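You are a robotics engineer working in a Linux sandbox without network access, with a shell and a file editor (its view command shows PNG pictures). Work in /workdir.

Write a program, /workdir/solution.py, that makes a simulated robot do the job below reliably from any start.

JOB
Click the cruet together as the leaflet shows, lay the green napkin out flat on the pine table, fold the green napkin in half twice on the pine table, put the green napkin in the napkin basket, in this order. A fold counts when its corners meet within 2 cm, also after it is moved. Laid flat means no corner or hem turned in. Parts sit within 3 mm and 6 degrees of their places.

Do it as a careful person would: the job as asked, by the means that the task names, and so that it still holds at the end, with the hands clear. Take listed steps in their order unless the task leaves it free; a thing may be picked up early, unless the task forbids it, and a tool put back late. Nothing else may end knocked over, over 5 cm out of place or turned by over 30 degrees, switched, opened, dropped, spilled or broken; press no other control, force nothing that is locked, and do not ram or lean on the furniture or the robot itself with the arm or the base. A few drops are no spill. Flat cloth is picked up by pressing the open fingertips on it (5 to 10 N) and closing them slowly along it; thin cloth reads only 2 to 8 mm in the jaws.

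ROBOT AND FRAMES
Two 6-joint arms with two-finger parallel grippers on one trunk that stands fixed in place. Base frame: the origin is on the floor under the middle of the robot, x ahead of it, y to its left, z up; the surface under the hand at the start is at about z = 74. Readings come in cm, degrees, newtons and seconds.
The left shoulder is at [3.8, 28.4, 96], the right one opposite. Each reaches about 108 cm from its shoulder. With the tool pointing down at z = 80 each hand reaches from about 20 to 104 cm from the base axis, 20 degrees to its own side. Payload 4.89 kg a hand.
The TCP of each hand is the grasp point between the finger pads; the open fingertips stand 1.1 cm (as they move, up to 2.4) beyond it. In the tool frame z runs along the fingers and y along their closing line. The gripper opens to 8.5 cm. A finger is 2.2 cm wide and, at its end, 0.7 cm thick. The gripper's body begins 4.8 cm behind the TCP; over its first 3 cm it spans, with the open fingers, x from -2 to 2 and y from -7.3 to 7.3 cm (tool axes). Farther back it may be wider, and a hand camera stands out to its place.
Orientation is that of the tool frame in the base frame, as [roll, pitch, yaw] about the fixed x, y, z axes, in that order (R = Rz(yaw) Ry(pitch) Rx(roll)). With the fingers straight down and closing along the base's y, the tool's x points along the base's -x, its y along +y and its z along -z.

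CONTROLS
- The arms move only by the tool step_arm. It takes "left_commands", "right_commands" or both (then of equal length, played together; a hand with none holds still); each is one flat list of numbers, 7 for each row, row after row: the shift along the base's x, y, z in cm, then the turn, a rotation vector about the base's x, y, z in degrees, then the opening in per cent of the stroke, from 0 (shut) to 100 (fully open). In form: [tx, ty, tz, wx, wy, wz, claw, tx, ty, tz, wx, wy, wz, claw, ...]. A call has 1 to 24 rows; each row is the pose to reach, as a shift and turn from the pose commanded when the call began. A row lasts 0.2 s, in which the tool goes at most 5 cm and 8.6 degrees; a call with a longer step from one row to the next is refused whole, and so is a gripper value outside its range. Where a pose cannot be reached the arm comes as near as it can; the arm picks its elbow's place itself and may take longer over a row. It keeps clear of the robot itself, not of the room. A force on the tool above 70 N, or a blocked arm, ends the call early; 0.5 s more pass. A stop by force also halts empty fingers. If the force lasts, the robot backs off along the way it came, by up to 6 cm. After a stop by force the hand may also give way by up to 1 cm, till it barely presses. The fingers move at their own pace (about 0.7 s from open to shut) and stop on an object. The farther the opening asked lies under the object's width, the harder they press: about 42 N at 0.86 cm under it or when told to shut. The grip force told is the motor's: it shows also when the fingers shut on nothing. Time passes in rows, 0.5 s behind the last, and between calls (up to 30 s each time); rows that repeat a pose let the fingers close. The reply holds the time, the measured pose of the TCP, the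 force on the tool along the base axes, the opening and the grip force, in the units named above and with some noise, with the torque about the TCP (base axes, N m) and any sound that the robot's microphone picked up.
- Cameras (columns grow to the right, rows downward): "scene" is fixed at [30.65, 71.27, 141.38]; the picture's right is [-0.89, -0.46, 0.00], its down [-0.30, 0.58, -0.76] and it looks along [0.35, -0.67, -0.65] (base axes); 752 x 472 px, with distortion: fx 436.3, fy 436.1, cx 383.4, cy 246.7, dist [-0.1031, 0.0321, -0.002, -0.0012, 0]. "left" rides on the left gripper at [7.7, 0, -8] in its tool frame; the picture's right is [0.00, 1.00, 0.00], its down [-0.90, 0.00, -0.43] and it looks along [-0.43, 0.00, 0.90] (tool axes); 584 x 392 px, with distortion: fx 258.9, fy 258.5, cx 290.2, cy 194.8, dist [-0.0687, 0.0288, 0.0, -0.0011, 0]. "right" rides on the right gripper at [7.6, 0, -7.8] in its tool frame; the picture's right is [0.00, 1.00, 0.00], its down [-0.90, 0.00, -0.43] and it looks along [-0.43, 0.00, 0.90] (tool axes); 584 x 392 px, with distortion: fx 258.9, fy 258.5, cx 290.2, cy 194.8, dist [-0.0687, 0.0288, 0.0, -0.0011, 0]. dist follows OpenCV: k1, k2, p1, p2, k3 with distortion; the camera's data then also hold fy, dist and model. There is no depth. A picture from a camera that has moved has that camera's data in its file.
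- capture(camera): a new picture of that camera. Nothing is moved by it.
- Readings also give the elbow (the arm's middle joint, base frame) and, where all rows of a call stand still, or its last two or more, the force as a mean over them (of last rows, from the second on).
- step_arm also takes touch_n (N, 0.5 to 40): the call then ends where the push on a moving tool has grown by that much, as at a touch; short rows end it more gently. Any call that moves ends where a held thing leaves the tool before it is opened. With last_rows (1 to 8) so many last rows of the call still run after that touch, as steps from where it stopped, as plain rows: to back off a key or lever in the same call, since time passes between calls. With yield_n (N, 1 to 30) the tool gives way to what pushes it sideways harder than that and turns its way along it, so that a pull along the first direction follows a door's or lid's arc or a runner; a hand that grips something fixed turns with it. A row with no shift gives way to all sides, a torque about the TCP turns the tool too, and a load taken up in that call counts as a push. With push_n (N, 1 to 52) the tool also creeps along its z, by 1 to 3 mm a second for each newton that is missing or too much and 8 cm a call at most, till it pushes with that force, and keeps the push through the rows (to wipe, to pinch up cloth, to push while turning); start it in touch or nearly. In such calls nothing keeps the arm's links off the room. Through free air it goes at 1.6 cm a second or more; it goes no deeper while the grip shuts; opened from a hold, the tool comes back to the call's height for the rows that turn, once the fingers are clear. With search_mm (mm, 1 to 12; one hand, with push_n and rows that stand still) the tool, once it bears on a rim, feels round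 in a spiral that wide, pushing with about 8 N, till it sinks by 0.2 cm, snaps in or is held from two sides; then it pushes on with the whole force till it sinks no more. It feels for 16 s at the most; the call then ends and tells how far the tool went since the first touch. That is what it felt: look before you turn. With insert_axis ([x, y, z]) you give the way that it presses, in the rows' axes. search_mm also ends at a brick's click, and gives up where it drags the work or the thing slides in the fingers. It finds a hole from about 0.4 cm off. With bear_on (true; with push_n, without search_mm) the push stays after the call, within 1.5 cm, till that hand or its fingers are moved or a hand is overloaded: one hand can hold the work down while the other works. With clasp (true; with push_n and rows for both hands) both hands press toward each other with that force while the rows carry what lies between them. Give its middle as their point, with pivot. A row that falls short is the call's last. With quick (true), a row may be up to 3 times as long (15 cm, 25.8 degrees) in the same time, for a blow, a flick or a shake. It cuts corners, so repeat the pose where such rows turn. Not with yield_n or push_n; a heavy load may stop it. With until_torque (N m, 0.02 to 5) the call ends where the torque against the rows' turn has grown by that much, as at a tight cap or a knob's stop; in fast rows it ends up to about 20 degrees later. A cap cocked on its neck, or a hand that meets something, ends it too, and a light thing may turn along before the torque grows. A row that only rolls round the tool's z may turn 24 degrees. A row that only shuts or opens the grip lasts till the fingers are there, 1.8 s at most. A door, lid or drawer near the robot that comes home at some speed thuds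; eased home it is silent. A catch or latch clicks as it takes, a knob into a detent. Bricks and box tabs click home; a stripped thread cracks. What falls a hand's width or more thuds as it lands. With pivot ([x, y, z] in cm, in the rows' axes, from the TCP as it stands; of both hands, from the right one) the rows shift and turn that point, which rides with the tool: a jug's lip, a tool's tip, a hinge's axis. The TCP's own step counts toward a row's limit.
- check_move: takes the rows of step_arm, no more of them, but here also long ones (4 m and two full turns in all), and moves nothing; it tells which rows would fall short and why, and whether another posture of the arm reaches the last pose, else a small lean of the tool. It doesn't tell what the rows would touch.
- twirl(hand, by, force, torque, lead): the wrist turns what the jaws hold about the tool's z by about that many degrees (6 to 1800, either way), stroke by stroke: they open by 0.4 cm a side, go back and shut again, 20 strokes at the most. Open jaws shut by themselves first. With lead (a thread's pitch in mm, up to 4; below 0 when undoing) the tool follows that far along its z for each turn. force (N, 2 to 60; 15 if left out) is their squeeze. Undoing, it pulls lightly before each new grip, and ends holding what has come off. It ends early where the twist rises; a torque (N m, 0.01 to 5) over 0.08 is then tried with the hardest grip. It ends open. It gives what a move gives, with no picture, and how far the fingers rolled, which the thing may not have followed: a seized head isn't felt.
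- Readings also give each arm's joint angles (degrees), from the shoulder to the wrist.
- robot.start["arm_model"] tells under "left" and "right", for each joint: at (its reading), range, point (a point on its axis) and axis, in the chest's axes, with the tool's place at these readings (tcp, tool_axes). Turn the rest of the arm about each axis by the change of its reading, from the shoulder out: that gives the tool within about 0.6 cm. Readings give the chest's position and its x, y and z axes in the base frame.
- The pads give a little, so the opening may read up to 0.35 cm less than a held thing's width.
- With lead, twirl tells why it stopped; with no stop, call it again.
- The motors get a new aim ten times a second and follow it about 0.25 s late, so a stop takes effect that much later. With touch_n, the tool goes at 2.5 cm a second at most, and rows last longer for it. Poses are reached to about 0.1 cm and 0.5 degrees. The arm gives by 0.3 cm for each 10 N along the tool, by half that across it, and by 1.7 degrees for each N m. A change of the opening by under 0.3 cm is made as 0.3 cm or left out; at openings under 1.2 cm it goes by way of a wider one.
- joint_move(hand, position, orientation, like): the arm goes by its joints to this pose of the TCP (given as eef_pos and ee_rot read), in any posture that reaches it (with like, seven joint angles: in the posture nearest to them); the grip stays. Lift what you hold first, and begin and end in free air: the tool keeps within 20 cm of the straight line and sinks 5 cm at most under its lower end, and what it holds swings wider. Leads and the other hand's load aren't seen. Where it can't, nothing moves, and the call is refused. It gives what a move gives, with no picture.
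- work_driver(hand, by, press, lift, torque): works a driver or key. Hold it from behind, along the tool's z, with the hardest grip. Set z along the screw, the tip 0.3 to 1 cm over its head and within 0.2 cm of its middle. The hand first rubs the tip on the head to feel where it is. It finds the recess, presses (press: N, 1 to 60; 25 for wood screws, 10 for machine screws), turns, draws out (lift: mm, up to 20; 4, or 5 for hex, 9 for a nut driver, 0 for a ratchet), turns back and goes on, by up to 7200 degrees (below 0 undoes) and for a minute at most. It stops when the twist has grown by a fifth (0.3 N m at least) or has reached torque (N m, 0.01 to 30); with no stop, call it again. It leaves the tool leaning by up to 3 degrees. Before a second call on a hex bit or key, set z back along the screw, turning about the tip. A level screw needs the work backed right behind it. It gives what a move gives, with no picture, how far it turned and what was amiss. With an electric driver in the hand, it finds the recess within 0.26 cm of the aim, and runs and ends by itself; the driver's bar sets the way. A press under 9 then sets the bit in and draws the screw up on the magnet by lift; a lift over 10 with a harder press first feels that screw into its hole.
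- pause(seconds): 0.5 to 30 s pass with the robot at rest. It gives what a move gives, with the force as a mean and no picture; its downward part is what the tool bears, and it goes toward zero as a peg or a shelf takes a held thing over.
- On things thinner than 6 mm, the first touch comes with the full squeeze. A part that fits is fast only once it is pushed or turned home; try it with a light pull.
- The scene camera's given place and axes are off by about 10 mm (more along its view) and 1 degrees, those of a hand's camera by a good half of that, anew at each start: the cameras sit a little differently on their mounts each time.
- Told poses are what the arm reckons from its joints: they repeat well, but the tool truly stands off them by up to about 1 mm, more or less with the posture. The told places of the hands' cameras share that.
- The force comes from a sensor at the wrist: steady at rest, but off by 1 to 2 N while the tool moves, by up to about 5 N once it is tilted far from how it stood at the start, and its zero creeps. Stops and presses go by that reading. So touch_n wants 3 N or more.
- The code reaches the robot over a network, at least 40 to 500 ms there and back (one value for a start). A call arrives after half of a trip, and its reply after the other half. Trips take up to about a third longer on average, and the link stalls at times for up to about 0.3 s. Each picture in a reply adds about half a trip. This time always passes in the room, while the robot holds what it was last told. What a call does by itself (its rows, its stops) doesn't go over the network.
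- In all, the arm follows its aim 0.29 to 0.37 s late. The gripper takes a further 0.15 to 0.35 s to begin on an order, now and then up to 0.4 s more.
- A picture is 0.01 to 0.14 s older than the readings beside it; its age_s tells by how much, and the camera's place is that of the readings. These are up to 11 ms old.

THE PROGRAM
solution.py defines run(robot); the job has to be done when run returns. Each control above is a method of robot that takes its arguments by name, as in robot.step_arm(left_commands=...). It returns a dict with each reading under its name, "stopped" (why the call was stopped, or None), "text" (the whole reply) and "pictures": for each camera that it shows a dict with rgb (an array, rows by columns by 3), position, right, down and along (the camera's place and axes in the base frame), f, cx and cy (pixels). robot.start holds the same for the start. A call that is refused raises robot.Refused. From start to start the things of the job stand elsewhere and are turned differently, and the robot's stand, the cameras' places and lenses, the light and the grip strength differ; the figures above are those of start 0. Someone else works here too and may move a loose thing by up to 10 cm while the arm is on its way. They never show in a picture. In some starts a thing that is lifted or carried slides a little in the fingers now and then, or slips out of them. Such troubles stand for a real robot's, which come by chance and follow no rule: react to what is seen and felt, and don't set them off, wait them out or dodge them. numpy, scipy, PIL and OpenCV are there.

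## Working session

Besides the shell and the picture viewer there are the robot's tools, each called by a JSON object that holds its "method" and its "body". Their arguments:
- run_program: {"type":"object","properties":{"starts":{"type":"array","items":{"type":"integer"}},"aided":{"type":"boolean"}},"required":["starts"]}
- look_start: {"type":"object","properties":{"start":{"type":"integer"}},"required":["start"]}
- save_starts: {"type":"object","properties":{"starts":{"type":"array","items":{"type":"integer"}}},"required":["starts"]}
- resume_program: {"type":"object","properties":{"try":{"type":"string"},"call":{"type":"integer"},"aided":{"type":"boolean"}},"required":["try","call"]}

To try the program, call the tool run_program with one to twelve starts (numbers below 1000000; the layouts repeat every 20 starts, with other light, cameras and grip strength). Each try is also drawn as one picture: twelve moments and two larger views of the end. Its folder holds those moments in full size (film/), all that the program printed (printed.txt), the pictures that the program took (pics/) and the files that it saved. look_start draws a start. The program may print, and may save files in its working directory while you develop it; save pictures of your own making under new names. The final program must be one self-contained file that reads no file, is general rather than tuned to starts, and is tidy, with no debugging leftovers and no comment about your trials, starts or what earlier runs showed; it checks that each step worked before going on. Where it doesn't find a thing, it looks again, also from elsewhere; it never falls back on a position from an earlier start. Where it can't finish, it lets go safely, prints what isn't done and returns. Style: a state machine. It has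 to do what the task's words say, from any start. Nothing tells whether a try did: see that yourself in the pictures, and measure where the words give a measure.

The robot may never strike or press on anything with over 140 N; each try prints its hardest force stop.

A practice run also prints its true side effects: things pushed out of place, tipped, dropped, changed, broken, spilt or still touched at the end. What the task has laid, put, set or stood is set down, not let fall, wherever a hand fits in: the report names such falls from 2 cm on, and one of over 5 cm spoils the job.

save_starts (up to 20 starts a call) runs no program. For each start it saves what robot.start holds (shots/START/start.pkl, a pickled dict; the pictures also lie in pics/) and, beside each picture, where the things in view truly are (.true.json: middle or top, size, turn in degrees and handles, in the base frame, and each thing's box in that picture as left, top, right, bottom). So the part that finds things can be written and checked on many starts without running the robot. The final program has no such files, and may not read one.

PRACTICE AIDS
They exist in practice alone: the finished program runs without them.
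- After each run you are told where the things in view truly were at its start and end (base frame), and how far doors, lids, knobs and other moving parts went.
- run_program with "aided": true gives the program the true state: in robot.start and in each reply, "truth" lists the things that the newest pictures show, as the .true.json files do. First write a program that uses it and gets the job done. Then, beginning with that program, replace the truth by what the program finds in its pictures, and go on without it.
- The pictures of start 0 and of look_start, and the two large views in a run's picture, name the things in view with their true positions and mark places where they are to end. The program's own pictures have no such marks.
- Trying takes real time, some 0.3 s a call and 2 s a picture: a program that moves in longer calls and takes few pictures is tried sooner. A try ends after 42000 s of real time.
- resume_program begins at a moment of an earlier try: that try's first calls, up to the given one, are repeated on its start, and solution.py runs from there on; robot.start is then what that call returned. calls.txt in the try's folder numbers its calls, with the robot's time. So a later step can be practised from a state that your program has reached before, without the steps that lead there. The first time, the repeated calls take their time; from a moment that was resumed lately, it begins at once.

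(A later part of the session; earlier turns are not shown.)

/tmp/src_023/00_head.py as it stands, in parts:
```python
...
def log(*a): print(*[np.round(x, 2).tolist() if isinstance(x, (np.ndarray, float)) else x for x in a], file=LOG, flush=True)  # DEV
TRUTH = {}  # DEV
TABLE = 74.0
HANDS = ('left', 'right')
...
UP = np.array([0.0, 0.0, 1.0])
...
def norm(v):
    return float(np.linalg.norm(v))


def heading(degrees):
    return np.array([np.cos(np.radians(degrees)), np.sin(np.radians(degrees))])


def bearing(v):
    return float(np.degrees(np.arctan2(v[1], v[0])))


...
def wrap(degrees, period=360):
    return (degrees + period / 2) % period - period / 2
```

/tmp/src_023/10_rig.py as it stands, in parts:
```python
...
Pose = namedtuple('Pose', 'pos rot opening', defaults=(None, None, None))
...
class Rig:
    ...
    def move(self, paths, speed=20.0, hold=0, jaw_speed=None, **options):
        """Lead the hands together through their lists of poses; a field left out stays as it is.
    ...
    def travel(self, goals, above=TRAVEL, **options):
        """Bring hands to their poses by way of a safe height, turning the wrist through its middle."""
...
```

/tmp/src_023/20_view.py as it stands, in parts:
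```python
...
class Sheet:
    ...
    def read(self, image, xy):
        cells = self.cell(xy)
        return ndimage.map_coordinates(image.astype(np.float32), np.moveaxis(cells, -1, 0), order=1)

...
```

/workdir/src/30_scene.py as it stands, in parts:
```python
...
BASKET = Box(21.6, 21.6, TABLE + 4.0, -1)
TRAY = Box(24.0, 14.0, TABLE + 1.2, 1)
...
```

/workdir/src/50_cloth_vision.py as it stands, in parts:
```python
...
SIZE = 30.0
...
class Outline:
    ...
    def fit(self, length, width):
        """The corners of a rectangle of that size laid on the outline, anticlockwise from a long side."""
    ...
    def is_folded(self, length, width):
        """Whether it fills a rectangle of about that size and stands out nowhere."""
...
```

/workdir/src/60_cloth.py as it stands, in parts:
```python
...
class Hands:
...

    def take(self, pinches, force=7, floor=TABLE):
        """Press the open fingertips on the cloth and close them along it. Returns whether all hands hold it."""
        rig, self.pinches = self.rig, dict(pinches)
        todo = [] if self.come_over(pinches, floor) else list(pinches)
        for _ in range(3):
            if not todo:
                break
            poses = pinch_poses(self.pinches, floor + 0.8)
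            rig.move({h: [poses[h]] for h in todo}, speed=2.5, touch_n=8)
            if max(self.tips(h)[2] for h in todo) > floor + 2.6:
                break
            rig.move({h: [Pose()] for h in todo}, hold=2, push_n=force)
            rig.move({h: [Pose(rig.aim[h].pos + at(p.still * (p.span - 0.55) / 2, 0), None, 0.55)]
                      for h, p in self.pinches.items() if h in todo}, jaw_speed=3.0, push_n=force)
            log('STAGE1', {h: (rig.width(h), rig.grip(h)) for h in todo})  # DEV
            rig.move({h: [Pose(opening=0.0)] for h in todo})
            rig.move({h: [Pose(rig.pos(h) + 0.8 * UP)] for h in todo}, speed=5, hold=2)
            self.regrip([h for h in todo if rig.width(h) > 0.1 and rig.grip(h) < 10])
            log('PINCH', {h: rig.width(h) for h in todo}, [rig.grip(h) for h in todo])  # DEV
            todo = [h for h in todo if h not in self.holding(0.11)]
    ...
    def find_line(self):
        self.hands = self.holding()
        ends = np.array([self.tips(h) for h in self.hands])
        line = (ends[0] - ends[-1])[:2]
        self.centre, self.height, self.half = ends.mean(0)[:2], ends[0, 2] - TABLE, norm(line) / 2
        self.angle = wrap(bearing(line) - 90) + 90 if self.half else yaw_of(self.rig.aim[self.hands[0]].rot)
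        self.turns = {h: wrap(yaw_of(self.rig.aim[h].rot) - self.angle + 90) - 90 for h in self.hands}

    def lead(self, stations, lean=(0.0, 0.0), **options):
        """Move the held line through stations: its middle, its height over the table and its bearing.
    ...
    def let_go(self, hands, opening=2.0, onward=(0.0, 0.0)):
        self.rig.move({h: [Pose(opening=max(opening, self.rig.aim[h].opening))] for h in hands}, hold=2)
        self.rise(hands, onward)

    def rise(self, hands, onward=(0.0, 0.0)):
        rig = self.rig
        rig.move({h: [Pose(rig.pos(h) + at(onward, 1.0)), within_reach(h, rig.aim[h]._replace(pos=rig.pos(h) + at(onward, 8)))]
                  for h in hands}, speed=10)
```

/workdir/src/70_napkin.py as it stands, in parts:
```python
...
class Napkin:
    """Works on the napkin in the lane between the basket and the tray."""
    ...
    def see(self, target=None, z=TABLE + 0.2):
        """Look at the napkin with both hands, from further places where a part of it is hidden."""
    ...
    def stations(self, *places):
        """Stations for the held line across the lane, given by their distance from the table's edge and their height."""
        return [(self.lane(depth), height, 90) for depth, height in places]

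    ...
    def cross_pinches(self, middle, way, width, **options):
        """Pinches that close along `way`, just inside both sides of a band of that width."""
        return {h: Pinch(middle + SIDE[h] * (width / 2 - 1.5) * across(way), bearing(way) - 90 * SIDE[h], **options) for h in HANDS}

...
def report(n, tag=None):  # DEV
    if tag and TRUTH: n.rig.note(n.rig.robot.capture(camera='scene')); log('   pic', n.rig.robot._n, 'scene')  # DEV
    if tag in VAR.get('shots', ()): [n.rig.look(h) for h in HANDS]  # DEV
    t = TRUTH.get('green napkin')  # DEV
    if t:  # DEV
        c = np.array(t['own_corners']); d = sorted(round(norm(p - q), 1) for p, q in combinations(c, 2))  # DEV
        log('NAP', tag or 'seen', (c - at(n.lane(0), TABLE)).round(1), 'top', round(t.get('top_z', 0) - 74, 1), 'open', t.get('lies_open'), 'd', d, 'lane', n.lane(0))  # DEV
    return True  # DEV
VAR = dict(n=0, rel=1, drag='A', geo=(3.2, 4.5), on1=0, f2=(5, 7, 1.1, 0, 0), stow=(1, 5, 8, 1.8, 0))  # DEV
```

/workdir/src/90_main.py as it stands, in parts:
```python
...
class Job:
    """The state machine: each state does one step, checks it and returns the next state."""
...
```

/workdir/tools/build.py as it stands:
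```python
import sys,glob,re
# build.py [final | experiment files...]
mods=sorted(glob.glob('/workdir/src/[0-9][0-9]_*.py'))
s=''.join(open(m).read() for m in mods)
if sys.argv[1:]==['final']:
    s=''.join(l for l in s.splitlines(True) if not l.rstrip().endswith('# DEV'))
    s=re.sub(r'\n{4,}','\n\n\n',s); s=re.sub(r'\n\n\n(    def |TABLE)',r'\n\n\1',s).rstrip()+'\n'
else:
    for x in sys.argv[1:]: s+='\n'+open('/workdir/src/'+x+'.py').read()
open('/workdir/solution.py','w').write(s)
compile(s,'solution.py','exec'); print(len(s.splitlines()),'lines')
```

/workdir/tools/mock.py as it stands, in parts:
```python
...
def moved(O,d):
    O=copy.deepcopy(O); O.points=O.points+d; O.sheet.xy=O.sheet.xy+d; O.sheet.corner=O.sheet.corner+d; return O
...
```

```bash
cd /workdir
cat runs/024_start3/log.txt | cut -c1-210; sed -n 155,235p runs/024_start3/calls.txt | tr '\n' ';'; cat tools/mont.py tools/crop.py
```

```text
#2 t=305.2 l [56.25, 11.9, 108.11] F[0.6, -0.3, 0.2] w8.53 g0.0 r [56.25, -12.17, 108.17] F[-0.7, 0.0, 0.6] w8.47 g0.0   
   pic 3 left
   pic 4 right
box 21.6 [51.35, 32.15] 0.0 0.91
box 14.0 [53.15, -35.0] 7.0 1.03
NAP seen [[3.1, -10.9, 0.1], [6.7, 18.4, 0.1], [35.7, 14.3, 0.3], [32.4, -14.2, 0.1]] top 1.0 open 1.0 d [28.7, 29.3, 29.5, 29.5, 41.2, 41.5] lane [36.5, -0.65]
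FLAT? 0.96 [29.23, 29.2] sides [28.84, 28.71, 28.4, 28.85] off [0.32, 0.23, 0.69, 0.5]
LYING [0.95, 0.94, 0.78, 0.97] 74.0
[np.int64(2)]
STATE fold_once
#5 t=311.6 l [58.26, 21.46, 87.99] F[0.0, 0.0, 0.0] w5.05 g0.2 r [53.4, -18.51, 88.1] F[-0.1, -0.4, 0.7] w4.99 g0.2   
#6 t=313.5 l [57.41, 14.49, 81.02] F[0.0, 0.0, 0.3] w5.05 g0.0 r [54.23, -11.55, 81.03] F[-0.5, 0.1, 0.8] w4.99 g0.1   
#7 t=316.1 l [57.39, 14.48, 76.78] F[0.1, -0.2, 0.3] w5.05 g0.0 r [54.33, -11.52, 76.85] F[-0.4, -0.9, 1.1] w4.99 g0.0 touch_n  
#8 t=317.6 l [57.4, 14.49, 76.25] F[-0.6, 0.1, 4.1] w5.05 g1.2 r [54.31, -11.54, 76.46] F[-0.6, -0.4, 1.6] w4.99 g0.1 push_n  
#9 t=326.9 l [57.45, 14.45, 76.55] F[-1.9, 1.0, 9.1] w0.61 g2.7 r [54.34, -11.54, 76.63] F[-1.2, -1.1, 6.7] w0.49 g2.1 push_n  
STAGE1 {'left': (0.61, 2.7), 'right': (0.49, 2.1)}
#10 t=328.5 l [57.49, 14.45, 76.55] F[1.0, -1.1, 6.2] w0.2 g29.9 r [54.31, -11.54, 76.62] F[-2.0, -0.6, 5.5] w0.2 g29.7   
#11 t=329.9 l [57.42, 14.5, 77.2] F[0.4, -0.1, -0.3] w0.2 g29.5 r [54.22, -11.56, 77.33] F[-0.4, -0.2, 0.3] w0.2 g30.0   
PINCH {'left': 0.2, 'right': 0.2} [29.5, 30.0]
#12 t=335.4 l [40.85, 9.43, 93.39] F[0.1, 0.3, 0.2] w0.2 g29.0 r [67.16, 9.24, 93.36] F[-1.0, -0.5, 1.1] w0.2 g29.6   
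   pic 13 scene
   pic 14 left
   pic 15 right
NAP hanging [[32.4, 9.0, 3.8], [3.2, 10.9, 4.1], [3.0, 11.3, 4.2], [31.9, 9.3, 4.1]] top 18.7 open 0.11 d [0.5, 0.7, 28.7, 29.0, 29.3, 29.5] lane [36.5, -0.65]
#16 t=340.5 l [40.83, -13.59, 77.36] F[0.0, 0.1, 0.1] w0.2 g28.5 r [67.17, -13.79, 77.41] F[-0.7, -0.1, 1.4] w0.2 g30.7   
#17 t=342.4 l [40.83, -13.6, 77.36] F[0.1, 0.4, 0.0] w2.0 g0.0 r [67.17, -13.77, 77.36] F[-0.5, -0.9, 1.3] w2.0 g0.1   
#18 t=344.4 l [40.76, -15.59, 85.36] F[-0.1, 0.0, -0.2] w2.0 g0.2 r [67.16, -15.79, 85.34] F[-1.0, -0.4, 0.4] w2.0 g0.1   
#19 t=347.5 l [56.17, 11.37, 108.2] F[0.0, -0.4, -0.3] w8.53 g0.0 r [56.22, -12.65, 108.24] F[-0.3, -0.6, 1.1] w8.53 g0.1   
   pic 20 left
   pic 21 right
box 21.6 [51.25, 32.15] 0.0 0.91
box 14.0 [53.0, -35.0] 7.0 1.03
NAP seen [[32.5, -0.7, 0.1], [3.0, -0.4, 0.2], [3.1, -0.2, 0.3], [32.1, -0.1, 0.1]] top 1.5 open 0.51 d [0.2, 0.7, 29.0, 29.1, 29.4, 29.5] lane [36.5, -0.65]
FOLDED? [29.36, 14.49] [29.64, 14.87] 0.98
STATE fold_again
#22 t=352.5 l [53.73, 4.6, 88.05] F[0.0, -0.2, 0.6] w5.05 g0.1 r [53.95, -20.96, 88.12] F[-0.2, 0.0, 1.5] w4.99 g0.0   
#23 t=354.4 l [53.82, -2.21, 81.22] F[-0.2, 0.2, 0.0] w5.05 g0.1 r [53.89, -14.14, 81.2] F[-0.7, -0.6, 1.2] w4.99 g0.0   
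#24 t=357.0 l [53.79, -2.21, 77.0] F[0.2, 0.0, 0.4] w5.05 g0.0 r [53.89, -14.16, 76.96] F[-1.0, -0.6, 1.1] w4.99 g0.0 touch_n  
#25 t=358.5 l [53.8, -2.29, 76.37] F[-0.2, 0.7, 2.5] w5.05 g0.1 r [53.91, -14.15, 76.6] F[-0.8, -0.4, 0.2] w4.99 g0.0 push_n  
#26 t=363.1 l [53.85, -2.29, 76.66] F[-0.3, -1.1, 6.8] w0.55 g1.9 r [53.95, -14.09, 76.68] F[-1.3, -0.6, 6.4] w0.61 g1.3 push_n  
STAGE1 {'left': (0.55, 1.9), 'right': (0.61, 1.3)}
#27 t=364.8 l [53.86, -2.32, 76.66] F[-0.8, 0.6, 7.1] w0.2 g29.8 r [54.0, -14.08, 76.67] F[0.0, -0.7, 4.9] w0.17 g28.6   
#28 t=366.2 l [53.83, -2.3, 77.3] F[0.2, 0.0, -0.4] w0.2 g29.8 r [53.91, -14.09, 77.34] F[-1.0, -0.4, -0.2] w0.17 g29.0   
PINCH {'left': 0.2, 'right': 0.17} [29.8, 29.0]
   pic 29 scene
   pic 30 left
   pic 31 right
NAP gathered [[31.8, -1.7, 0.1], [3.6, -0.7, 0.1], [5.1, -0.3, 0.1], [30.1, -0.6, 0.2]] top 2.5 open 0.47 d [1.6, 2.0, 25.0, 26.5, 26.7, 28.2] lane [36.5, -0.65]
#32 t=372.6 l [32.98, 5.25, 81.47] F[0.2, -0.1, 0.0] w0.2 g29.3 r [33.04, -6.56, 81.51] F[-1.0, -1.2, 0.5] w0.17 g29.3   
   pic 33 scene
   pic 34 left
   pic 35 right
NAP hanging [[-4.3, -9.3, -15.0], [-7.7, -6.7, -14.3], [-3.9, 8.2, -6.4], [-4.1, 6.7, -8.0]] top 6.7 open 0.15 d [2.2, 4.3, 15.2, 17.3, 17.5, 19.5] lane [36.5, -0.65]
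#36 t=375.4 l [50.52, 5.25, 79.01] F[0.3, -0.9, -0.4] w0.2 g29.9 r [50.56, -6.59, 79.05] F[-1.3, -0.2, 0.2] w0.17 g29.5   
#37 t=377.0 l [55.53, 5.25, 77.69] F[0.1, -0.3, 0.6] w0.2 g29.7 r [55.51, -6.6, 77.7] F[-1.5, -0.1, 0.7] w0.17 g28.8   
   pic 38 scene
   pic 39 left
   pic 40 right
NAP laid [[0.9, -15.0, 0.1], [1.5, -8.2, 0.1], [7.2, 7.4, 0.2], [7.0, 7.7, 0.1]] top 3.0 open 0.35 d [0.4, 6.8, 16.6, 16.8, 23.3, 23.5] lane [36.5, -0.65]
#41 t=379.7 l [55.48, 5.25, 77.71] F[-0.1, 0.2, -0.1] w2.52 g0.1 r [55.51, -6.59, 77.72] F[-1.8, -0.2, 0.9] w2.49 g0.1   
#42 t=381.6 l [55.46, 5.27, 85.7] F[0.1, -0.5, -0.2] w2.52 g0.1 r [55.53, -6.58, 85.73] F[-1.3, -1.3, 0.3] w2.49 g0.1   
#43 t=385.4 l [56.18, 11.39, 108.18] F[0.0, -0.2, -0.2] w8.47 g0.1 r [56.23, -12.69, 108.28] F[-0.9, -0.3, 0.9] w8.53 g0.1   
   pic 44 left
   pic 45 right
box 21.6 [51.3, 32.2] 0.0 0.9
box 14.0 [53.15, -35.0] 7.0 1.03
NAP seen [[0.7, -15.1, 0.1], [1.3, -8.3, 0.1], [7.1, 7.5, 0.2], [6.9, 7.7, 0.1]] top 3.0 open 0.37 d [0.3, 6.8, 16.8, 17.0, 23.5, 23.6] lane [36.5, -0.6]
FOLDED? [21.35, 15.56] [24.43, 18.08] 0.68
STATE stow
#46 t=390.1 l [57.35, 11.85, 88.77] F[0.3, -0.2, 0.2] w4.47 g0.0 r [54.0, -21.36, 88.79] F[-0.1, -0.6, 1.1] w4.52 g0.2   
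#47 t=392.0 l [56.59, 4.93, 81.75] F[0.1, -0.3, 0.0] w4.47 g0.0 r [54.68, -14.31, 81.8] F[-1.0, -0.2, 1.4] w4.52 g0.0   
#48 t=394.6 l [56.63, 4.9, 77.56] F[0.1, -0.3, 0.4] w4.47 g0.0 r [54.7, -14.34, 77.57] F[-0.2, -0.5, 1.3] w4.52 g0.1 touch_n  
#49 t=396.1 l [56.53, 4.9, 76.9] F[0.5, -0.1, 0.2] w4.47 g0.0 r [54.68, -14.34, 77.26] F[-0.3, -0.1, 1.0] w4.52 g0.0 push_n  
#50 t=399.9 l [56.6, 4.89, 76.54] F[1.5, 0.8, 7.1] w0.67 g6.0 r [54.65, -14.38, 76.55] F[1.3, -0.9, 5.6] w0.52 g0.1 push_n  
STAGE1 {'left': (0.67, 6.0), 'right': (0.52, 0.1)}
#51 t=405.7 l [56.6, 4.88, 76.54] F[1.5, 0.8, 7.2] w0.67 g6.6 r [54.59, -14.38, 76.47] F[0.4, -0.5, 4.8] w0.0 g22.2   
#52 t=407.8 l [56.52, 4.88, 77.19] F[0.0, -0.4, 0.1] w0.2 g29.5 r [54.56, -14.4, 77.19] F[-0.3, -0.4, 0.9] w0.0 g21.9   
PINCH {'left': 0.2, 'right': 0.0} [29.5, 21.9]
#53 t=410.5 r [54.59, -14.36, 79.54] F[-0.5, -0.5, 0.6] w5.63 g0.1   
#54 t=412.3 r [54.62, -14.36, 77.35] F[-0.2, -0.4, 1.5] w5.63 g0.0 touch_n  
#55 t=413.7 r [54.63, -14.37, 77.09] F[-1.0, -0.6, 1.3] w5.63 g0.0 push_n  
#56 t=418.0 r [54.67, -14.35, 76.58] F[1.8, -0.8, 5.4] w0.64 g0.4 push_n  
STAGE1 {'right': (0.64, 0.4)}
#57 t=419.6 r [54.58, -14.36, 76.49] F[0.7, -0.8, 4.5] w0.0 g24.1   
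#58 t=421.0 r [54.42, -14.37, 77.13] F[-0.5, -0.5, 0.9] w0.0 g23.7   
PINCH {'right': 0.0} [23.7]
#59 t=423.6 r [54.69, -14.32, 79.33] F[-0.6, -0.2, 0.4] w6.67 g0.0   
#60 t=425.5 r [54.72, -14.31, 77.1] F[-0.9, 0.3, 1.2] w6.67 g0.1 touch_n  
#61 t=427.0 r [54.64, -14.33, 76.83] F[0.1, -0.7, 1.3] w6.67 g0.1 push_n  
#62 t=430.2 r [54.68, -14.34, 76.55] F[0.3, 0.6, 5.6] w0.55 g0.0 push_n  
STAGE1 {'right': (0.55, 0.0)}
#63 t=431.5 r [54.62, -14.35, 76.49] F[-0.3, -0.7, 5.4] w0.0 g23.8   
#64 t=432.9 r [54.58, -14.35, 77.25] F[-0.5, -0.6, 0.2] w0.0 g24.3   
PINCH {'right': 0.0} [24.3]
#65 t=435.6 r [54.55, -14.36, 79.07] F[-0.6, -0.2, 0.8] w7.51 g0.0   
#66 t=437.4 l [56.52, 4.87, 77.19] F[0.1, -0.5, 0.2] w2.0 g0.0 r [54.55, -14.36, 79.07] F[-0.5, -0.6, 0.8] w7.51 g0.0   
#67 t=439.3 l [56.55, 4.9, 85.23] F[0.1, -0.4, -0.3] w2.0 g0.1 r [54.52, -14.36, 87.07] F[-0.8, 0.0, 1.3] w7.51 g0.1   
#68 t=443.1 l [52.0, 40.28, 108.21] F[0.4, -0.4, 0.0] w8.53 g0.0 r [51.96, 16.17, 108.16] F[-0.7, 0.0, 0.9] w8.53 g0.1   
   pic 69 left
   pic 70 right
box 21.6 [51.3, 32.65] 0.0 1.0
box 14.0 [53.15, -34.35] 6.0 0.56
NAP seen [[0.7, -15.3, 0.1], [1.4, -8.7, 0.1], [10.3, 9.2, 0.1], [7.8, 7.7, 0.1]] top 3.0 open 0.39 d [2.9, 6.6, 17.6, 20.0, 24.1, 26.3] lane [36.5, -0.15]
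FOLDED? [24.98, 13.15] [26.79, 17.37] 0.68
155 291.9 s step_arm;156 292.1 s capture;157 295.7 s step_arm;158 295.9 s capture;159 299.5 s step_arm;160 302.4 s step_arm;161 305.2 s step_arm;162 305.4 s capture;163 305.9 s capture;164 311.6 s step_arm;165 313.5 s step_arm;166 316.1 s step_arm;167 317.6 s step_arm;168 326.9 s step_arm;169 328.5 s step_arm;170 329.9 s step_arm;171 335.4 s step_arm;172 335.6 s capture;173 335.9 s capture;174 336.2 s capture;175 340.5 s step_arm;176 342.4 s step_arm;177 344.4 s step_arm;178 347.5 s step_arm;179 347.7 s capture;180 348.0 s capture;181 352.5 s step_arm;182 354.4 s step_arm;183 357.0 s step_arm;184 358.5 s step_arm;185 363.1 s step_arm;186 364.8 s step_arm;187 366.2 s step_arm;188 366.5 s capture;189 366.8 s capture;190 367.0 s capture;191 372.6 s step_arm;192 372.8 s capture;193 373.1 s capture;194 373.4 s capture;195 375.4 s step_arm;196 377.0 s step_arm;197 377.2 s capture;198 377.5 s capture;199 377.8 s capture;200 379.7 s step_arm;201 381.6 s step_arm;202 385.4 s step_arm;203 385.6 s capture;204 385.9 s capture;205 390.1 s step_arm;206 392.0 s step_arm;207 394.6 s step_arm;208 396.1 s step_arm;209 399.9 s step_arm;210 405.7 s step_arm;211 407.8 s step_arm;212 410.5 s step_arm;213 412.3 s step_arm;214 413.7 s step_arm;215 418.0 s step_arm;216 419.6 s step_arm;217 421.0 s step_arm;218 423.6 s step_arm;219 425.5 s step_arm;220 427.0 s step_arm;221 430.2 s step_arm;222 431.5 s step_arm;223 432.9 s step_arm;224 435.6 s step_arm;225 437.4 s step_arm;226 439.3 s step_arm;227 443.1 s step_arm;228 443.3 s capture;229 443.6 s capture;import sys,cv2,glob,numpy as np,os
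# usage: mont.py run cols scale names...
run=glob.glob(f'runs/{sys.argv[1]}*')[0]; cols=int(sys.argv[2]); s=float(sys.argv[3])
fs=[]
for n in sys.argv[4:]: fs+=sorted(glob.glob(f'{run}/pics/{n}*.png')) or sorted(glob.glob(f'{run}/{n}*.png'))
ims=[]
for f in fs:
    im=cv2.imread(f); k=s*584/im.shape[1]; im=cv2.resize(im,None,fx=k,fy=k,interpolation=cv2.INTER_AREA if k<1 else cv2.INTER_CUBIC)
    cv2.putText(im,os.path.basename(f)[:-4],(4,14),0,.5,(255,255,0),1); ims.append(im)
H=max(i.shape[0] for i in ims); W=max(i.shape[1] for i in ims)
ims=[cv2.copyMakeBorder(i,0,H-i.shape[0],0,W-i.shape[1],0) for i in ims]
while len(ims)%cols: ims.append(ims[0]*0)
cv2.imwrite('v/a.png',np.vstack([np.hstack(ims[i:i+cols]) for i in range(0,len(ims),cols)]))
import sys,cv2,glob,numpy as np
# crop.py run cols name[:x0:y0:w] ... -> v/a.png, 400x300 tiles
run=glob.glob(f'runs/{sys.argv[1]}*')[0]; cols=int(sys.argv[2]); ims=[]
for s in sys.argv[3:]:
    p=s.split(':'); f=sorted(glob.glob(f'{run}/pics/{p[0]}*.png'))[0]; im=cv2.imread(f)
    x,y,w=map(int,p[1:]) if len(p)>1 else ((290,110,200) if 'scene' in f else (120,20,340))
    t=cv2.resize(im[y:y+w*3//4,x:x+w],(400,300),interpolation=cv2.INTER_CUBIC); cv2.putText(t,p[0],(4,14),0,.5,(255,255,0),1); ims.append(t)
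while len(ims)%cols: ims.append(ims[0]*0)
cv2.imwrite('v/a.png',np.vstack([np.hstack(ims[i:i+cols]) for i in range(0,len(ims),cols)]))
```

```bash
cd /workdir && python3 tools/mont.py 024 3 0.9 215_left 216_right 225_scene 226_left 227_right 229_scene 230_left 231_right 234_scene
```

```text
(no output)
```

View /workdir/v/a.png

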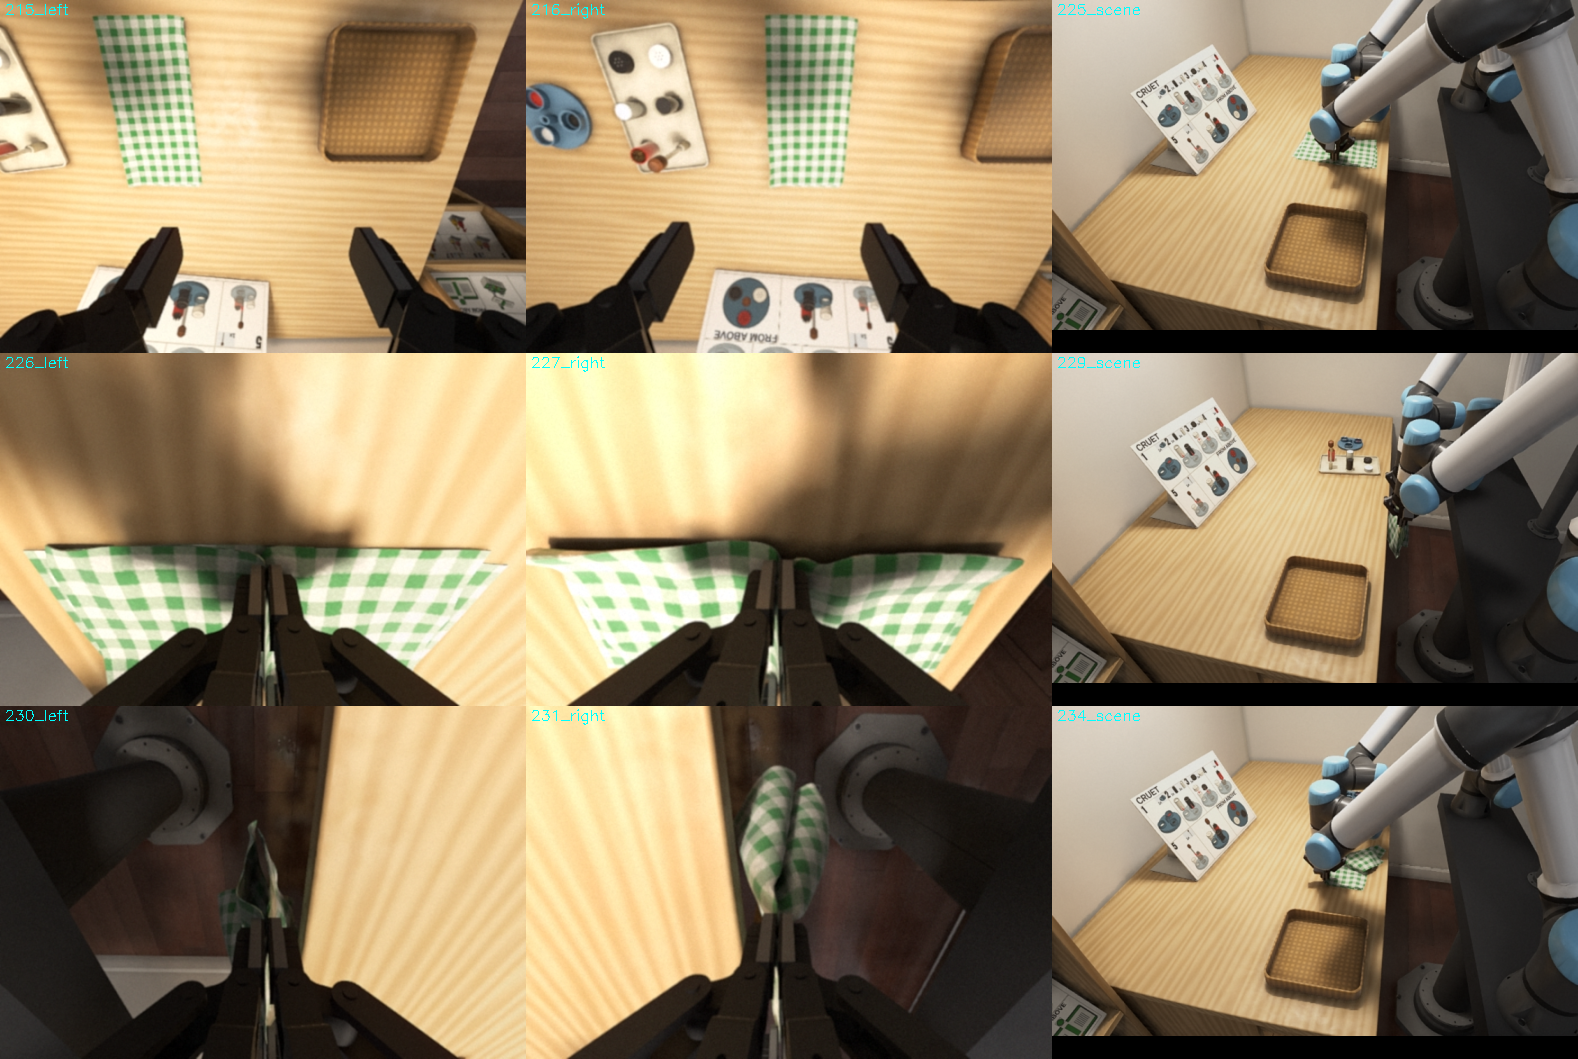

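```bash
cd /workdir && python3 - <<'E'
import re
p='src/60_cloth.py'; s=open(p).read()
s=s.replace("def take(self, pinches, force=7, floor=TABLE):","def take(self, pinches, force=7, floor=TABLE, settle=2):")
s=s.replace("rig.move({h: [Pose()] for h in todo}, hold=2, push_n=force)","rig.move({h: [Pose()] for h in todo}, hold=settle, push_n=force)")
open(p,'w').write(s)
E
cat > src/xs.py <<'E'
SKIP=900
def setup(robot):
    job=Job(robot); r=job.rig
    r.mount={'left':np.array([-0.2445,-0.2058,-0.003,0.0193,0.0121,-0.1297]),'right':np.array([0.3969,-0.0023,0.0179,0.041,0.545,-0.418])}
    r.wood={'left':np.array([5.485,5.3375,5.024]),'right':np.array([5.561,5.493,5.170])}
    __import__('pickle').dump((r.mount,r.wood),open('cal.pkl','wb'))
    job.napkin=Napkin(r,36.5,BASKET._replace(centre=np.array([51.3,32.2]),yaw=0.),TRAY._replace(centre=np.array([53,-34.85]),yaw=7.))
    return job
def run(robot):
    import traceback
    try: trial(setup(robot))
    except Exception: log(traceback.format_exc()); print('ERR')
def tc(): return np.array(TRUTH['green napkin']['own_corners'])
E
cat > src/x20.py <<'E'
def trial(job):
    n=job.napkin; r=n.rig; hands=n.hands
    VAR.update(shots=('gathered','hanging','laid','released','regripped'))
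    n.see(); strip=n.outline.fit(SIZE,SIZE/2); way=heading(wrap(bearing(strip[1]-strip[0]),180)); before=tc()
    if not hands.take(n.cross_pinches(strip.mean(0),way,n.outline.extent[1],span=7.0),9,TABLE+.1,7): return
    report(n,'gathered'); moved=np.linalg.norm(tc()-before,axis=1); log('MOVED',moved)
    if moved.min()<1: return
    hands.lead([(hands.centre,14,hands.angle),*n.stations((-3.5,14),(-3.5,5))],speed=12,hold=2); report(n,'hanging')
    hands.lead(n.stations((3,3.5),(13,2.5),(18,1.1)),speed=10); report(n,'laid')
    held={h:r.aim[h] for h in HANDS}
    r.move({h:[Pose(opening=2.5)] for h in HANDS},hold=2); report(n,'released'); hands.rise(HANDS)
    n.see(z=TABLE+.5).is_folded(15,15)
    r.travel({h:Pose(p.pos+8*UP,p.rot,4.0) for h,p in held.items()},hold=0)
    r.move({h:[Pose(p.pos)] for h,p in held.items()},speed=8,hold=1)
    r.move({h:[Pose(opening=0.7)] for h in HANDS},hold=1); r.move({h:[Pose(opening=0.0)] for h in HANDS},hold=1)
    report(n,'regripped'); hands.find_line()
    angle=90+wrap(n.basket.yaw,90); way,centre=heading(angle-90),n.basket.centre
    hands.lead([(hands.centre-2*way,7,hands.angle),(hands.centre-5*way,18,hands.angle),(centre-13*way,18,angle),(centre-13*way,12,angle)],speed=12,hold=2); report(n,'hanging')
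    hands.lead([(centre+d*way,l,angle) for d,l in ((-7,7),(0,5),(4.5,1.8))],speed=8); report(n,'laid')
    hands.let_go(HANDS,2.0,2.0*way)
    n.see(n.basket.centre+[4,-4],TABLE+1).is_folded(15,15)
E
python3 tools/build.py xs x20; cat tools/mock2.py | head -70
```

```text
1662 lines
exec(open('/workdir/tools/mock.py').read().split("if __name__")[0])
if sys.argv[1:]: exec(open('/workdir/src/'+sys.argv[1]+'.py').read())
C=[c for c in allcases() if c['open']<.99 and c['tag'][-1] in 't01'][::4]; OS=[(Outline(vs(c),c['o']+[19,0],c['o'][0]),c['o']) for c in C]
for j,(edge,by,L) in enumerate(((51.5,17.5,8),(31.5,22.5,4),(46.5,32,0),(51.5,27.5,19),(36.5,16.3,9),(36.5,32.5,3),(36.5,27,15))):
    m=Mock(); LOG=open('log.txt','w'); r=Rig(m); o=np.array([edge,by-32]); N=Napkin(r,edge,BASKET._replace(centre=o+[15,32],yaw=2),TRAY._replace(centre=o+[16,-35],yaw=7)); ways=''
    if sys.argv[1:]: VAR.update(variant(L))
    r.look=lambda h:None
    def up(): r.travel({h:within_reach(h,camera_pose(at(N.lane(23)+[0,12*SIDE[h]],74),42,0,10))._replace(opening=WIDE) for h in HANDS})
    for k,(O,o0) in enumerate(OS):
        up(); N.outline=moved(O,o-o0); p=N.hem_grips(); m.lose={3:'left',4:'right'}.get(k)
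        if p: N.lay_out(*p); ways+='+-'[p[1]<0]
        else: ways+='0'; N.shake_out()
    t=m.o['time']; up(); N.outline=shape(N.lane(21),29.3,29.3,4); [(N.smooth(k),up()) for k in range(4)]; N.fold_once(); up(); N.outline=shape(N.lane(19)-[0,4],29.3,14.5,3); N.fold_again(); up()
    N.outline=shape(N.lane(13),13,14.5,3); N.stow(); up(); N.outline=shape(N.basket.centre,14.5,14.5,3); N.shake_out(); up(); r.park(*HANDS)
    print(edge,by,m._n,ways,'t/lay',round(t/len(OS)),'rest',round(m.o['time']-t),m.worst,flush=True); LOG.flush(); os.system("grep -E -B1 'CLOSE|Error|fell' log.txt | cut -c1-170 | head -8; grep -c TRAIL log.txt")
```

{"method": "resume_program", "body": {"try": "024_start3", "call": 178, "aided": true}}

```text
start 3: the program ran to its end; ended at 418 s after 47 calls; force stops 0; side effects: none; picture: runs/025_start3/film.png
truly, at the start (base frame, cm): cruet stand middle [53.6, -14.8, 75.5], turned 118.0 degrees; cruet salt pot middle [53.5, -38.4, 76.9], turned -83.0 degrees; cruet pepper pot middle [52.7, -31.6, 76.9], turned -83.0 degrees; pick holder middle [60.9, -37.4, 77.1], turned -83.0 degrees; cruet handle middle [60.1, -30.7, 80.4], turned -83.0 degrees; white cruet top middle [45.2, -32.5, 75.1], turned -83.0 degrees; black cruet top middle [46.0, -39.3, 75.1], turned -83.0 degrees; green napkin middle [52.0, 8.2, 75.6], its own corners [[62.2, 11.2, 75.0], [58.3, 0.2, 74.1], [56.8, 0.4, 77.2], [37.0, 13.9, 74.1]], 38% lying open; pine table top [77.5, -20.5, 74.0], turned -90.0 degrees; linen basket top [51.7, 32.5, 74.5], turned -90.0 degrees; cruet tray middle [53.1, -35.0, 75.7], turned -83.0 degrees; napkin basket middle [51.7, 32.5, 76.0], turned -90.0 degrees
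truly, at the end (base frame, cm): cruet stand middle [55.1, -53.6, 75.5], turned 114.0 degrees; cruet salt pot middle [53.5, -38.4, 76.9], turned -83.0 degrees; cruet pepper pot middle [52.7, -31.6, 76.9], turned -83.0 degrees; pick holder middle [60.9, -37.4, 77.1], turned -83.0 degrees; cruet handle middle [60.1, -30.7, 80.4], turned -83.0 degrees; white cruet top middle [45.2, -32.5, 75.1], turned -83.0 degrees; black cruet top middle [46.0, -39.3, 75.1], turned -83.0 degrees; green napkin middle [50.7, -1.1, 74.4], its own corners [[40.9, 4.0, 74.1], [44.0, 5.2, 74.3], [44.7, 4.8, 74.4], [43.4, 5.0, 74.1]], 28% lying open; pine table top [77.5, -20.5, 74.0], turned -90.0 degrees; linen basket top [51.7, 32.5, 74.5], turned -90.0 degrees; napkin basket middle [51.7, 32.5, 76.0], turned -90.0 degrees
```

```bash
cd /workdir; cat runs/025_start3/log.txt | cut -c1-200; ls runs/025_start3/pics | grep png | tr '\n' ' '
```

```text
#2 t=348.9 l [56.19, 11.37, 108.25] F[0.2, -0.6, 0.2] w8.53 g0.1 r [56.22, -12.56, 108.22] F[0.1, -0.4, 1.3] w8.53 g0.1   
   pic 3 left
   pic 4 right
box 21.6 [51.35, 32.2] 0.0 0.88
box 14.0 [53.15, -35.0] 7.0 1.02
NAP seen [[32.5, -0.8, 0.1], [3.0, -0.5, 0.2], [3.1, -0.3, 0.3], [32.1, -0.2, 0.1]] top 1.5 open 0.51 d [0.2, 0.7, 29.0, 29.1, 29.4, 29.5] lane [36.5, -0.6]
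#5 t=354.2 l [53.79, 4.5, 87.71] F[-0.1, 0.0, 0.0] w7.05 g0.1 r [53.94, -20.93, 87.71] F[-0.3, -0.7, 1.4] w6.99 g0.0   
#6 t=356.1 l [53.76, -2.33, 80.78] F[0.3, 0.5, 0.4] w7.05 g0.0 r [53.9, -14.13, 80.84] F[-1.5, -1.1, -0.1] w6.99 g0.1   
#7 t=358.7 l [53.78, -2.32, 76.62] F[0.4, 0.0, 0.1] w7.05 g0.2 r [53.89, -14.14, 76.66] F[-0.8, -0.5, 1.3] w6.99 g0.0 touch_n  
#8 t=361.1 l [53.81, -2.44, 75.85] F[-1.3, 1.0, 9.3] w7.13 g2.1 r [53.97, -14.0, 75.84] F[-2.7, -1.2, 8.9] w7.13 g2.3 push_n  
#9 t=367.2 l [53.83, -2.48, 76.7] F[-1.7, -2.0, 8.9] w0.75 g5.0 r [53.97, -14.02, 76.7] F[0.2, 2.3, 10.3] w0.52 g0.0 push_n  
STAGE1 {'left': (0.75, 5.0), 'right': (0.52, 0.0)}
#10 t=373.1 l [53.83, -2.48, 76.7] F[-1.7, -2.0, 8.9] w0.75 g5.1 r [53.92, -14.0, 76.7] F[-1.3, 0.9, 9.9] w0.23 g29.7   
#11 t=375.3 l [53.82, -2.37, 77.26] F[0.1, -0.1, -0.2] w0.29 g29.0 r [53.84, -14.01, 77.33] F[-0.4, 0.0, -0.6] w0.23 g30.0   
PINCH {'left': 0.29, 'right': 0.23} [29.0, 30.0]
   pic 12 scene
   pic 13 left
   pic 14 right
NAP gathered [[31.7, -3.4, 0.1], [6.3, -0.7, 0.1], [6.8, -0.6, 0.1], [30.2, -2.7, 0.2]] top 3.6 open 0.41 d [0.5, 1.7, 23.5, 24.0, 25.1, 25.5] lane [36.5, -0.6]
MOVED [2.72, 3.31, 3.72, 3.14]
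#15 t=381.4 l [32.99, 5.25, 81.51] F[0.1, 0.1, 0.3] w0.29 g27.9 r [32.98, -6.47, 81.5] F[-1.1, -0.9, 0.5] w0.23 g30.0   
   pic 16 scene
   pic 17 left
   pic 18 right
NAP hanging [[-2.6, 3.9, -10.0], [-4.1, 6.2, -6.6], [-4.2, 6.6, -6.1], [-2.8, 4.3, -7.7]] top 7.7 open 0.08 d [0.6, 2.3, 2.6, 3.1, 4.4, 5.0] lane [36.5, -0.6]
#19 t=385.8 l [54.45, 5.24, 77.59] F[-0.4, -0.6, 0.9] w0.29 g28.1 r [54.5, -6.48, 77.57] F[-1.1, -0.5, 0.0] w0.23 g29.8   
   pic 20 scene
   pic 21 left
   pic 22 right
NAP laid [[4.6, 4.7, 0.1], [7.0, 6.8, 0.2], [7.3, 6.9, 0.3], [7.0, 5.6, 0.1]] top 3.5 open 0.24 d [0.3, 1.2, 1.3, 2.6, 3.2, 3.5] lane [36.5, -0.6]
#23 t=388.5 l [54.45, 5.24, 77.61] F[-0.1, 0.0, -0.1] w2.49 g0.1 r [54.5, -6.47, 77.57] F[-0.8, -1.1, -0.2] w2.55 g0.0   
   pic 24 scene
   pic 25 left
   pic 26 right
NAP released [[4.4, 4.7, 0.1], [6.8, 6.9, 0.2], [7.1, 6.9, 0.3], [6.9, 5.6, 0.1]] top 3.5 open 0.26 d [0.3, 1.3, 1.3, 2.7, 3.3, 3.5] lane [36.5, -0.6]
#27 t=391.2 l [54.38, 5.21, 85.59] F[0.1, 0.1, -0.6] w2.49 g0.0 r [54.5, -6.46, 85.54] F[-1.3, -0.8, -0.4] w2.55 g0.2   
#28 t=395.0 l [56.12, 11.39, 108.2] F[-0.4, -0.5, -0.3] w8.53 g0.1 r [56.19, -12.55, 108.2] F[-0.4, -0.5, -0.2] w8.53 g0.1   
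   pic 29 left
   pic 30 right
box 21.6 [51.25, 32.2] 0.0 0.88
box 14.0 [53.0, -35.0] 7.0 1.02
NAP seen [[4.4, 4.7, 0.1], [6.8, 6.8, 0.3], [7.2, 6.9, 0.3], [6.9, 5.6, 0.1]] top 3.1 open 0.27 d [0.4, 1.2, 1.3, 2.7, 3.2, 3.6] lane [36.5, -0.6]
FOLDED? [14.84, 14.84] [16.39, 15.72] 0.85
#31 t=400.4 l [54.44, 5.25, 85.58] F[0.5, -0.2, 0.2] w4.0 g0.1 r [54.51, -6.47, 85.53] F[-0.3, 0.0, 0.3] w4.03 g0.0   
#32 t=402.5 l [54.5, 5.23, 77.61] F[0.2, -0.1, 0.2] w4.0 g0.0 r [54.5, -6.46, 77.55] F[-1.4, -0.5, 0.5] w4.03 g0.0   
#33 t=404.8 l [54.51, 5.23, 77.61] F[0.1, -0.3, 0.6] w0.61 g0.1 r [54.5, -6.46, 77.58] F[-1.3, -1.0, 1.1] w0.52 g1.2   
#34 t=406.4 l [54.5, 5.23, 77.61] F[0.3, 0.0, 0.7] w0.0 g24.6 r [54.52, -6.45, 77.64] F[-1.5, 0.4, 2.7] w0.29 g30.1   
   pic 35 scene
   pic 36 left
   pic 37 right
NAP regripped [[4.4, 4.7, 0.1], [6.9, 6.5, 0.1], [7.5, 5.9, 0.3], [6.9, 5.6, 0.1]] top 4.1 open 0.26 d [0.7, 0.9, 0.9, 2.7, 3.1, 3.3] lane [36.5, -0.6]
TOO CLOSE -2.79 [array([38.25      , 32.2       , 88.38341667])]
   pic 38 scene
   pic 39 left
   pic 40 right
NAP hanging [[4.4, 4.7, 0.1], [6.9, 6.5, 0.1], [7.5, 5.9, 0.3], [6.9, 5.6, 0.1]] top 4.1 open 0.26 d [0.7, 0.9, 0.9, 2.7, 3.1, 3.3] lane [36.5, -0.6]
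TOO CLOSE -6.0 [array([55.75      , 32.2       , 78.18341667])]
   pic 41 scene
   pic 42 left
   pic 43 right
NAP laid [[4.4, 4.7, 0.1], [6.9, 6.5, 0.1], [7.5, 5.9, 0.3], [6.9, 5.6, 0.1]] top 4.1 open 0.26 d [0.7, 0.9, 0.9, 2.7, 3.1, 3.3] lane [36.5, -0.6]
#44 t=410.9 l [54.5, 5.23, 77.62] F[0.3, -0.4, 0.7] w2.0 g0.0 r [54.5, -6.46, 77.55] F[-1.0, 0.3, 0.6] w2.0 g0.4   
#45 t=413.0 l [56.45, 5.22, 85.68] F[0.0, -0.3, -0.3] w2.0 g0.0 r [56.45, -6.46, 85.47] F[-0.4, -1.0, -0.5] w2.0 g0.0   
#46 t=416.9 l [51.9, 40.16, 108.2] F[0.3, -0.5, -0.2] w8.53 g0.2 r [51.93, 16.17, 108.15] F[-0.3, -0.8, 0.7] w8.53 g0.0   
   pic 47 left
   pic 48 right
box 21.6 [51.3, 32.65] 0.0 0.99
box 14.0 [53.15, -34.35] 6.0 0.53
NAP seen [[4.4, 4.1, 0.1], [7.5, 5.3, 0.3], [8.2, 4.9, 0.4], [6.9, 5.1, 0.1]] top 3.7 open 0.28 d [0.7, 0.8, 1.3, 2.7, 3.3, 3.9] lane [36.5, -0.15]
FOLDED? [15.75, 14.22] [16.53, 15.17] 0.9
218_left.png 219_right.png 229_scene.png 230_left.png 231_right.png 233_scene.png 234_left.png 235_right.png 237_scene.png 238_left.png 239_right.png 241_scene.png 242_left.png 243_right.png 246_left.png 247_right.png 252_scene.png 253_left.png 254_right.png 255_scene.png 256_left.png 257_right.png 258_scene.png 259_left.png 260_right.png 264_left.png 265_right.png 
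```

```bash
cd /workdir; python3 tools/mont.py 025 4 0.8 230_left 231_right 234_left 235_right 238_left 239_right 242_left 243_right 246_left 247_right 253_left 254_right
```

```text
(no output)
```

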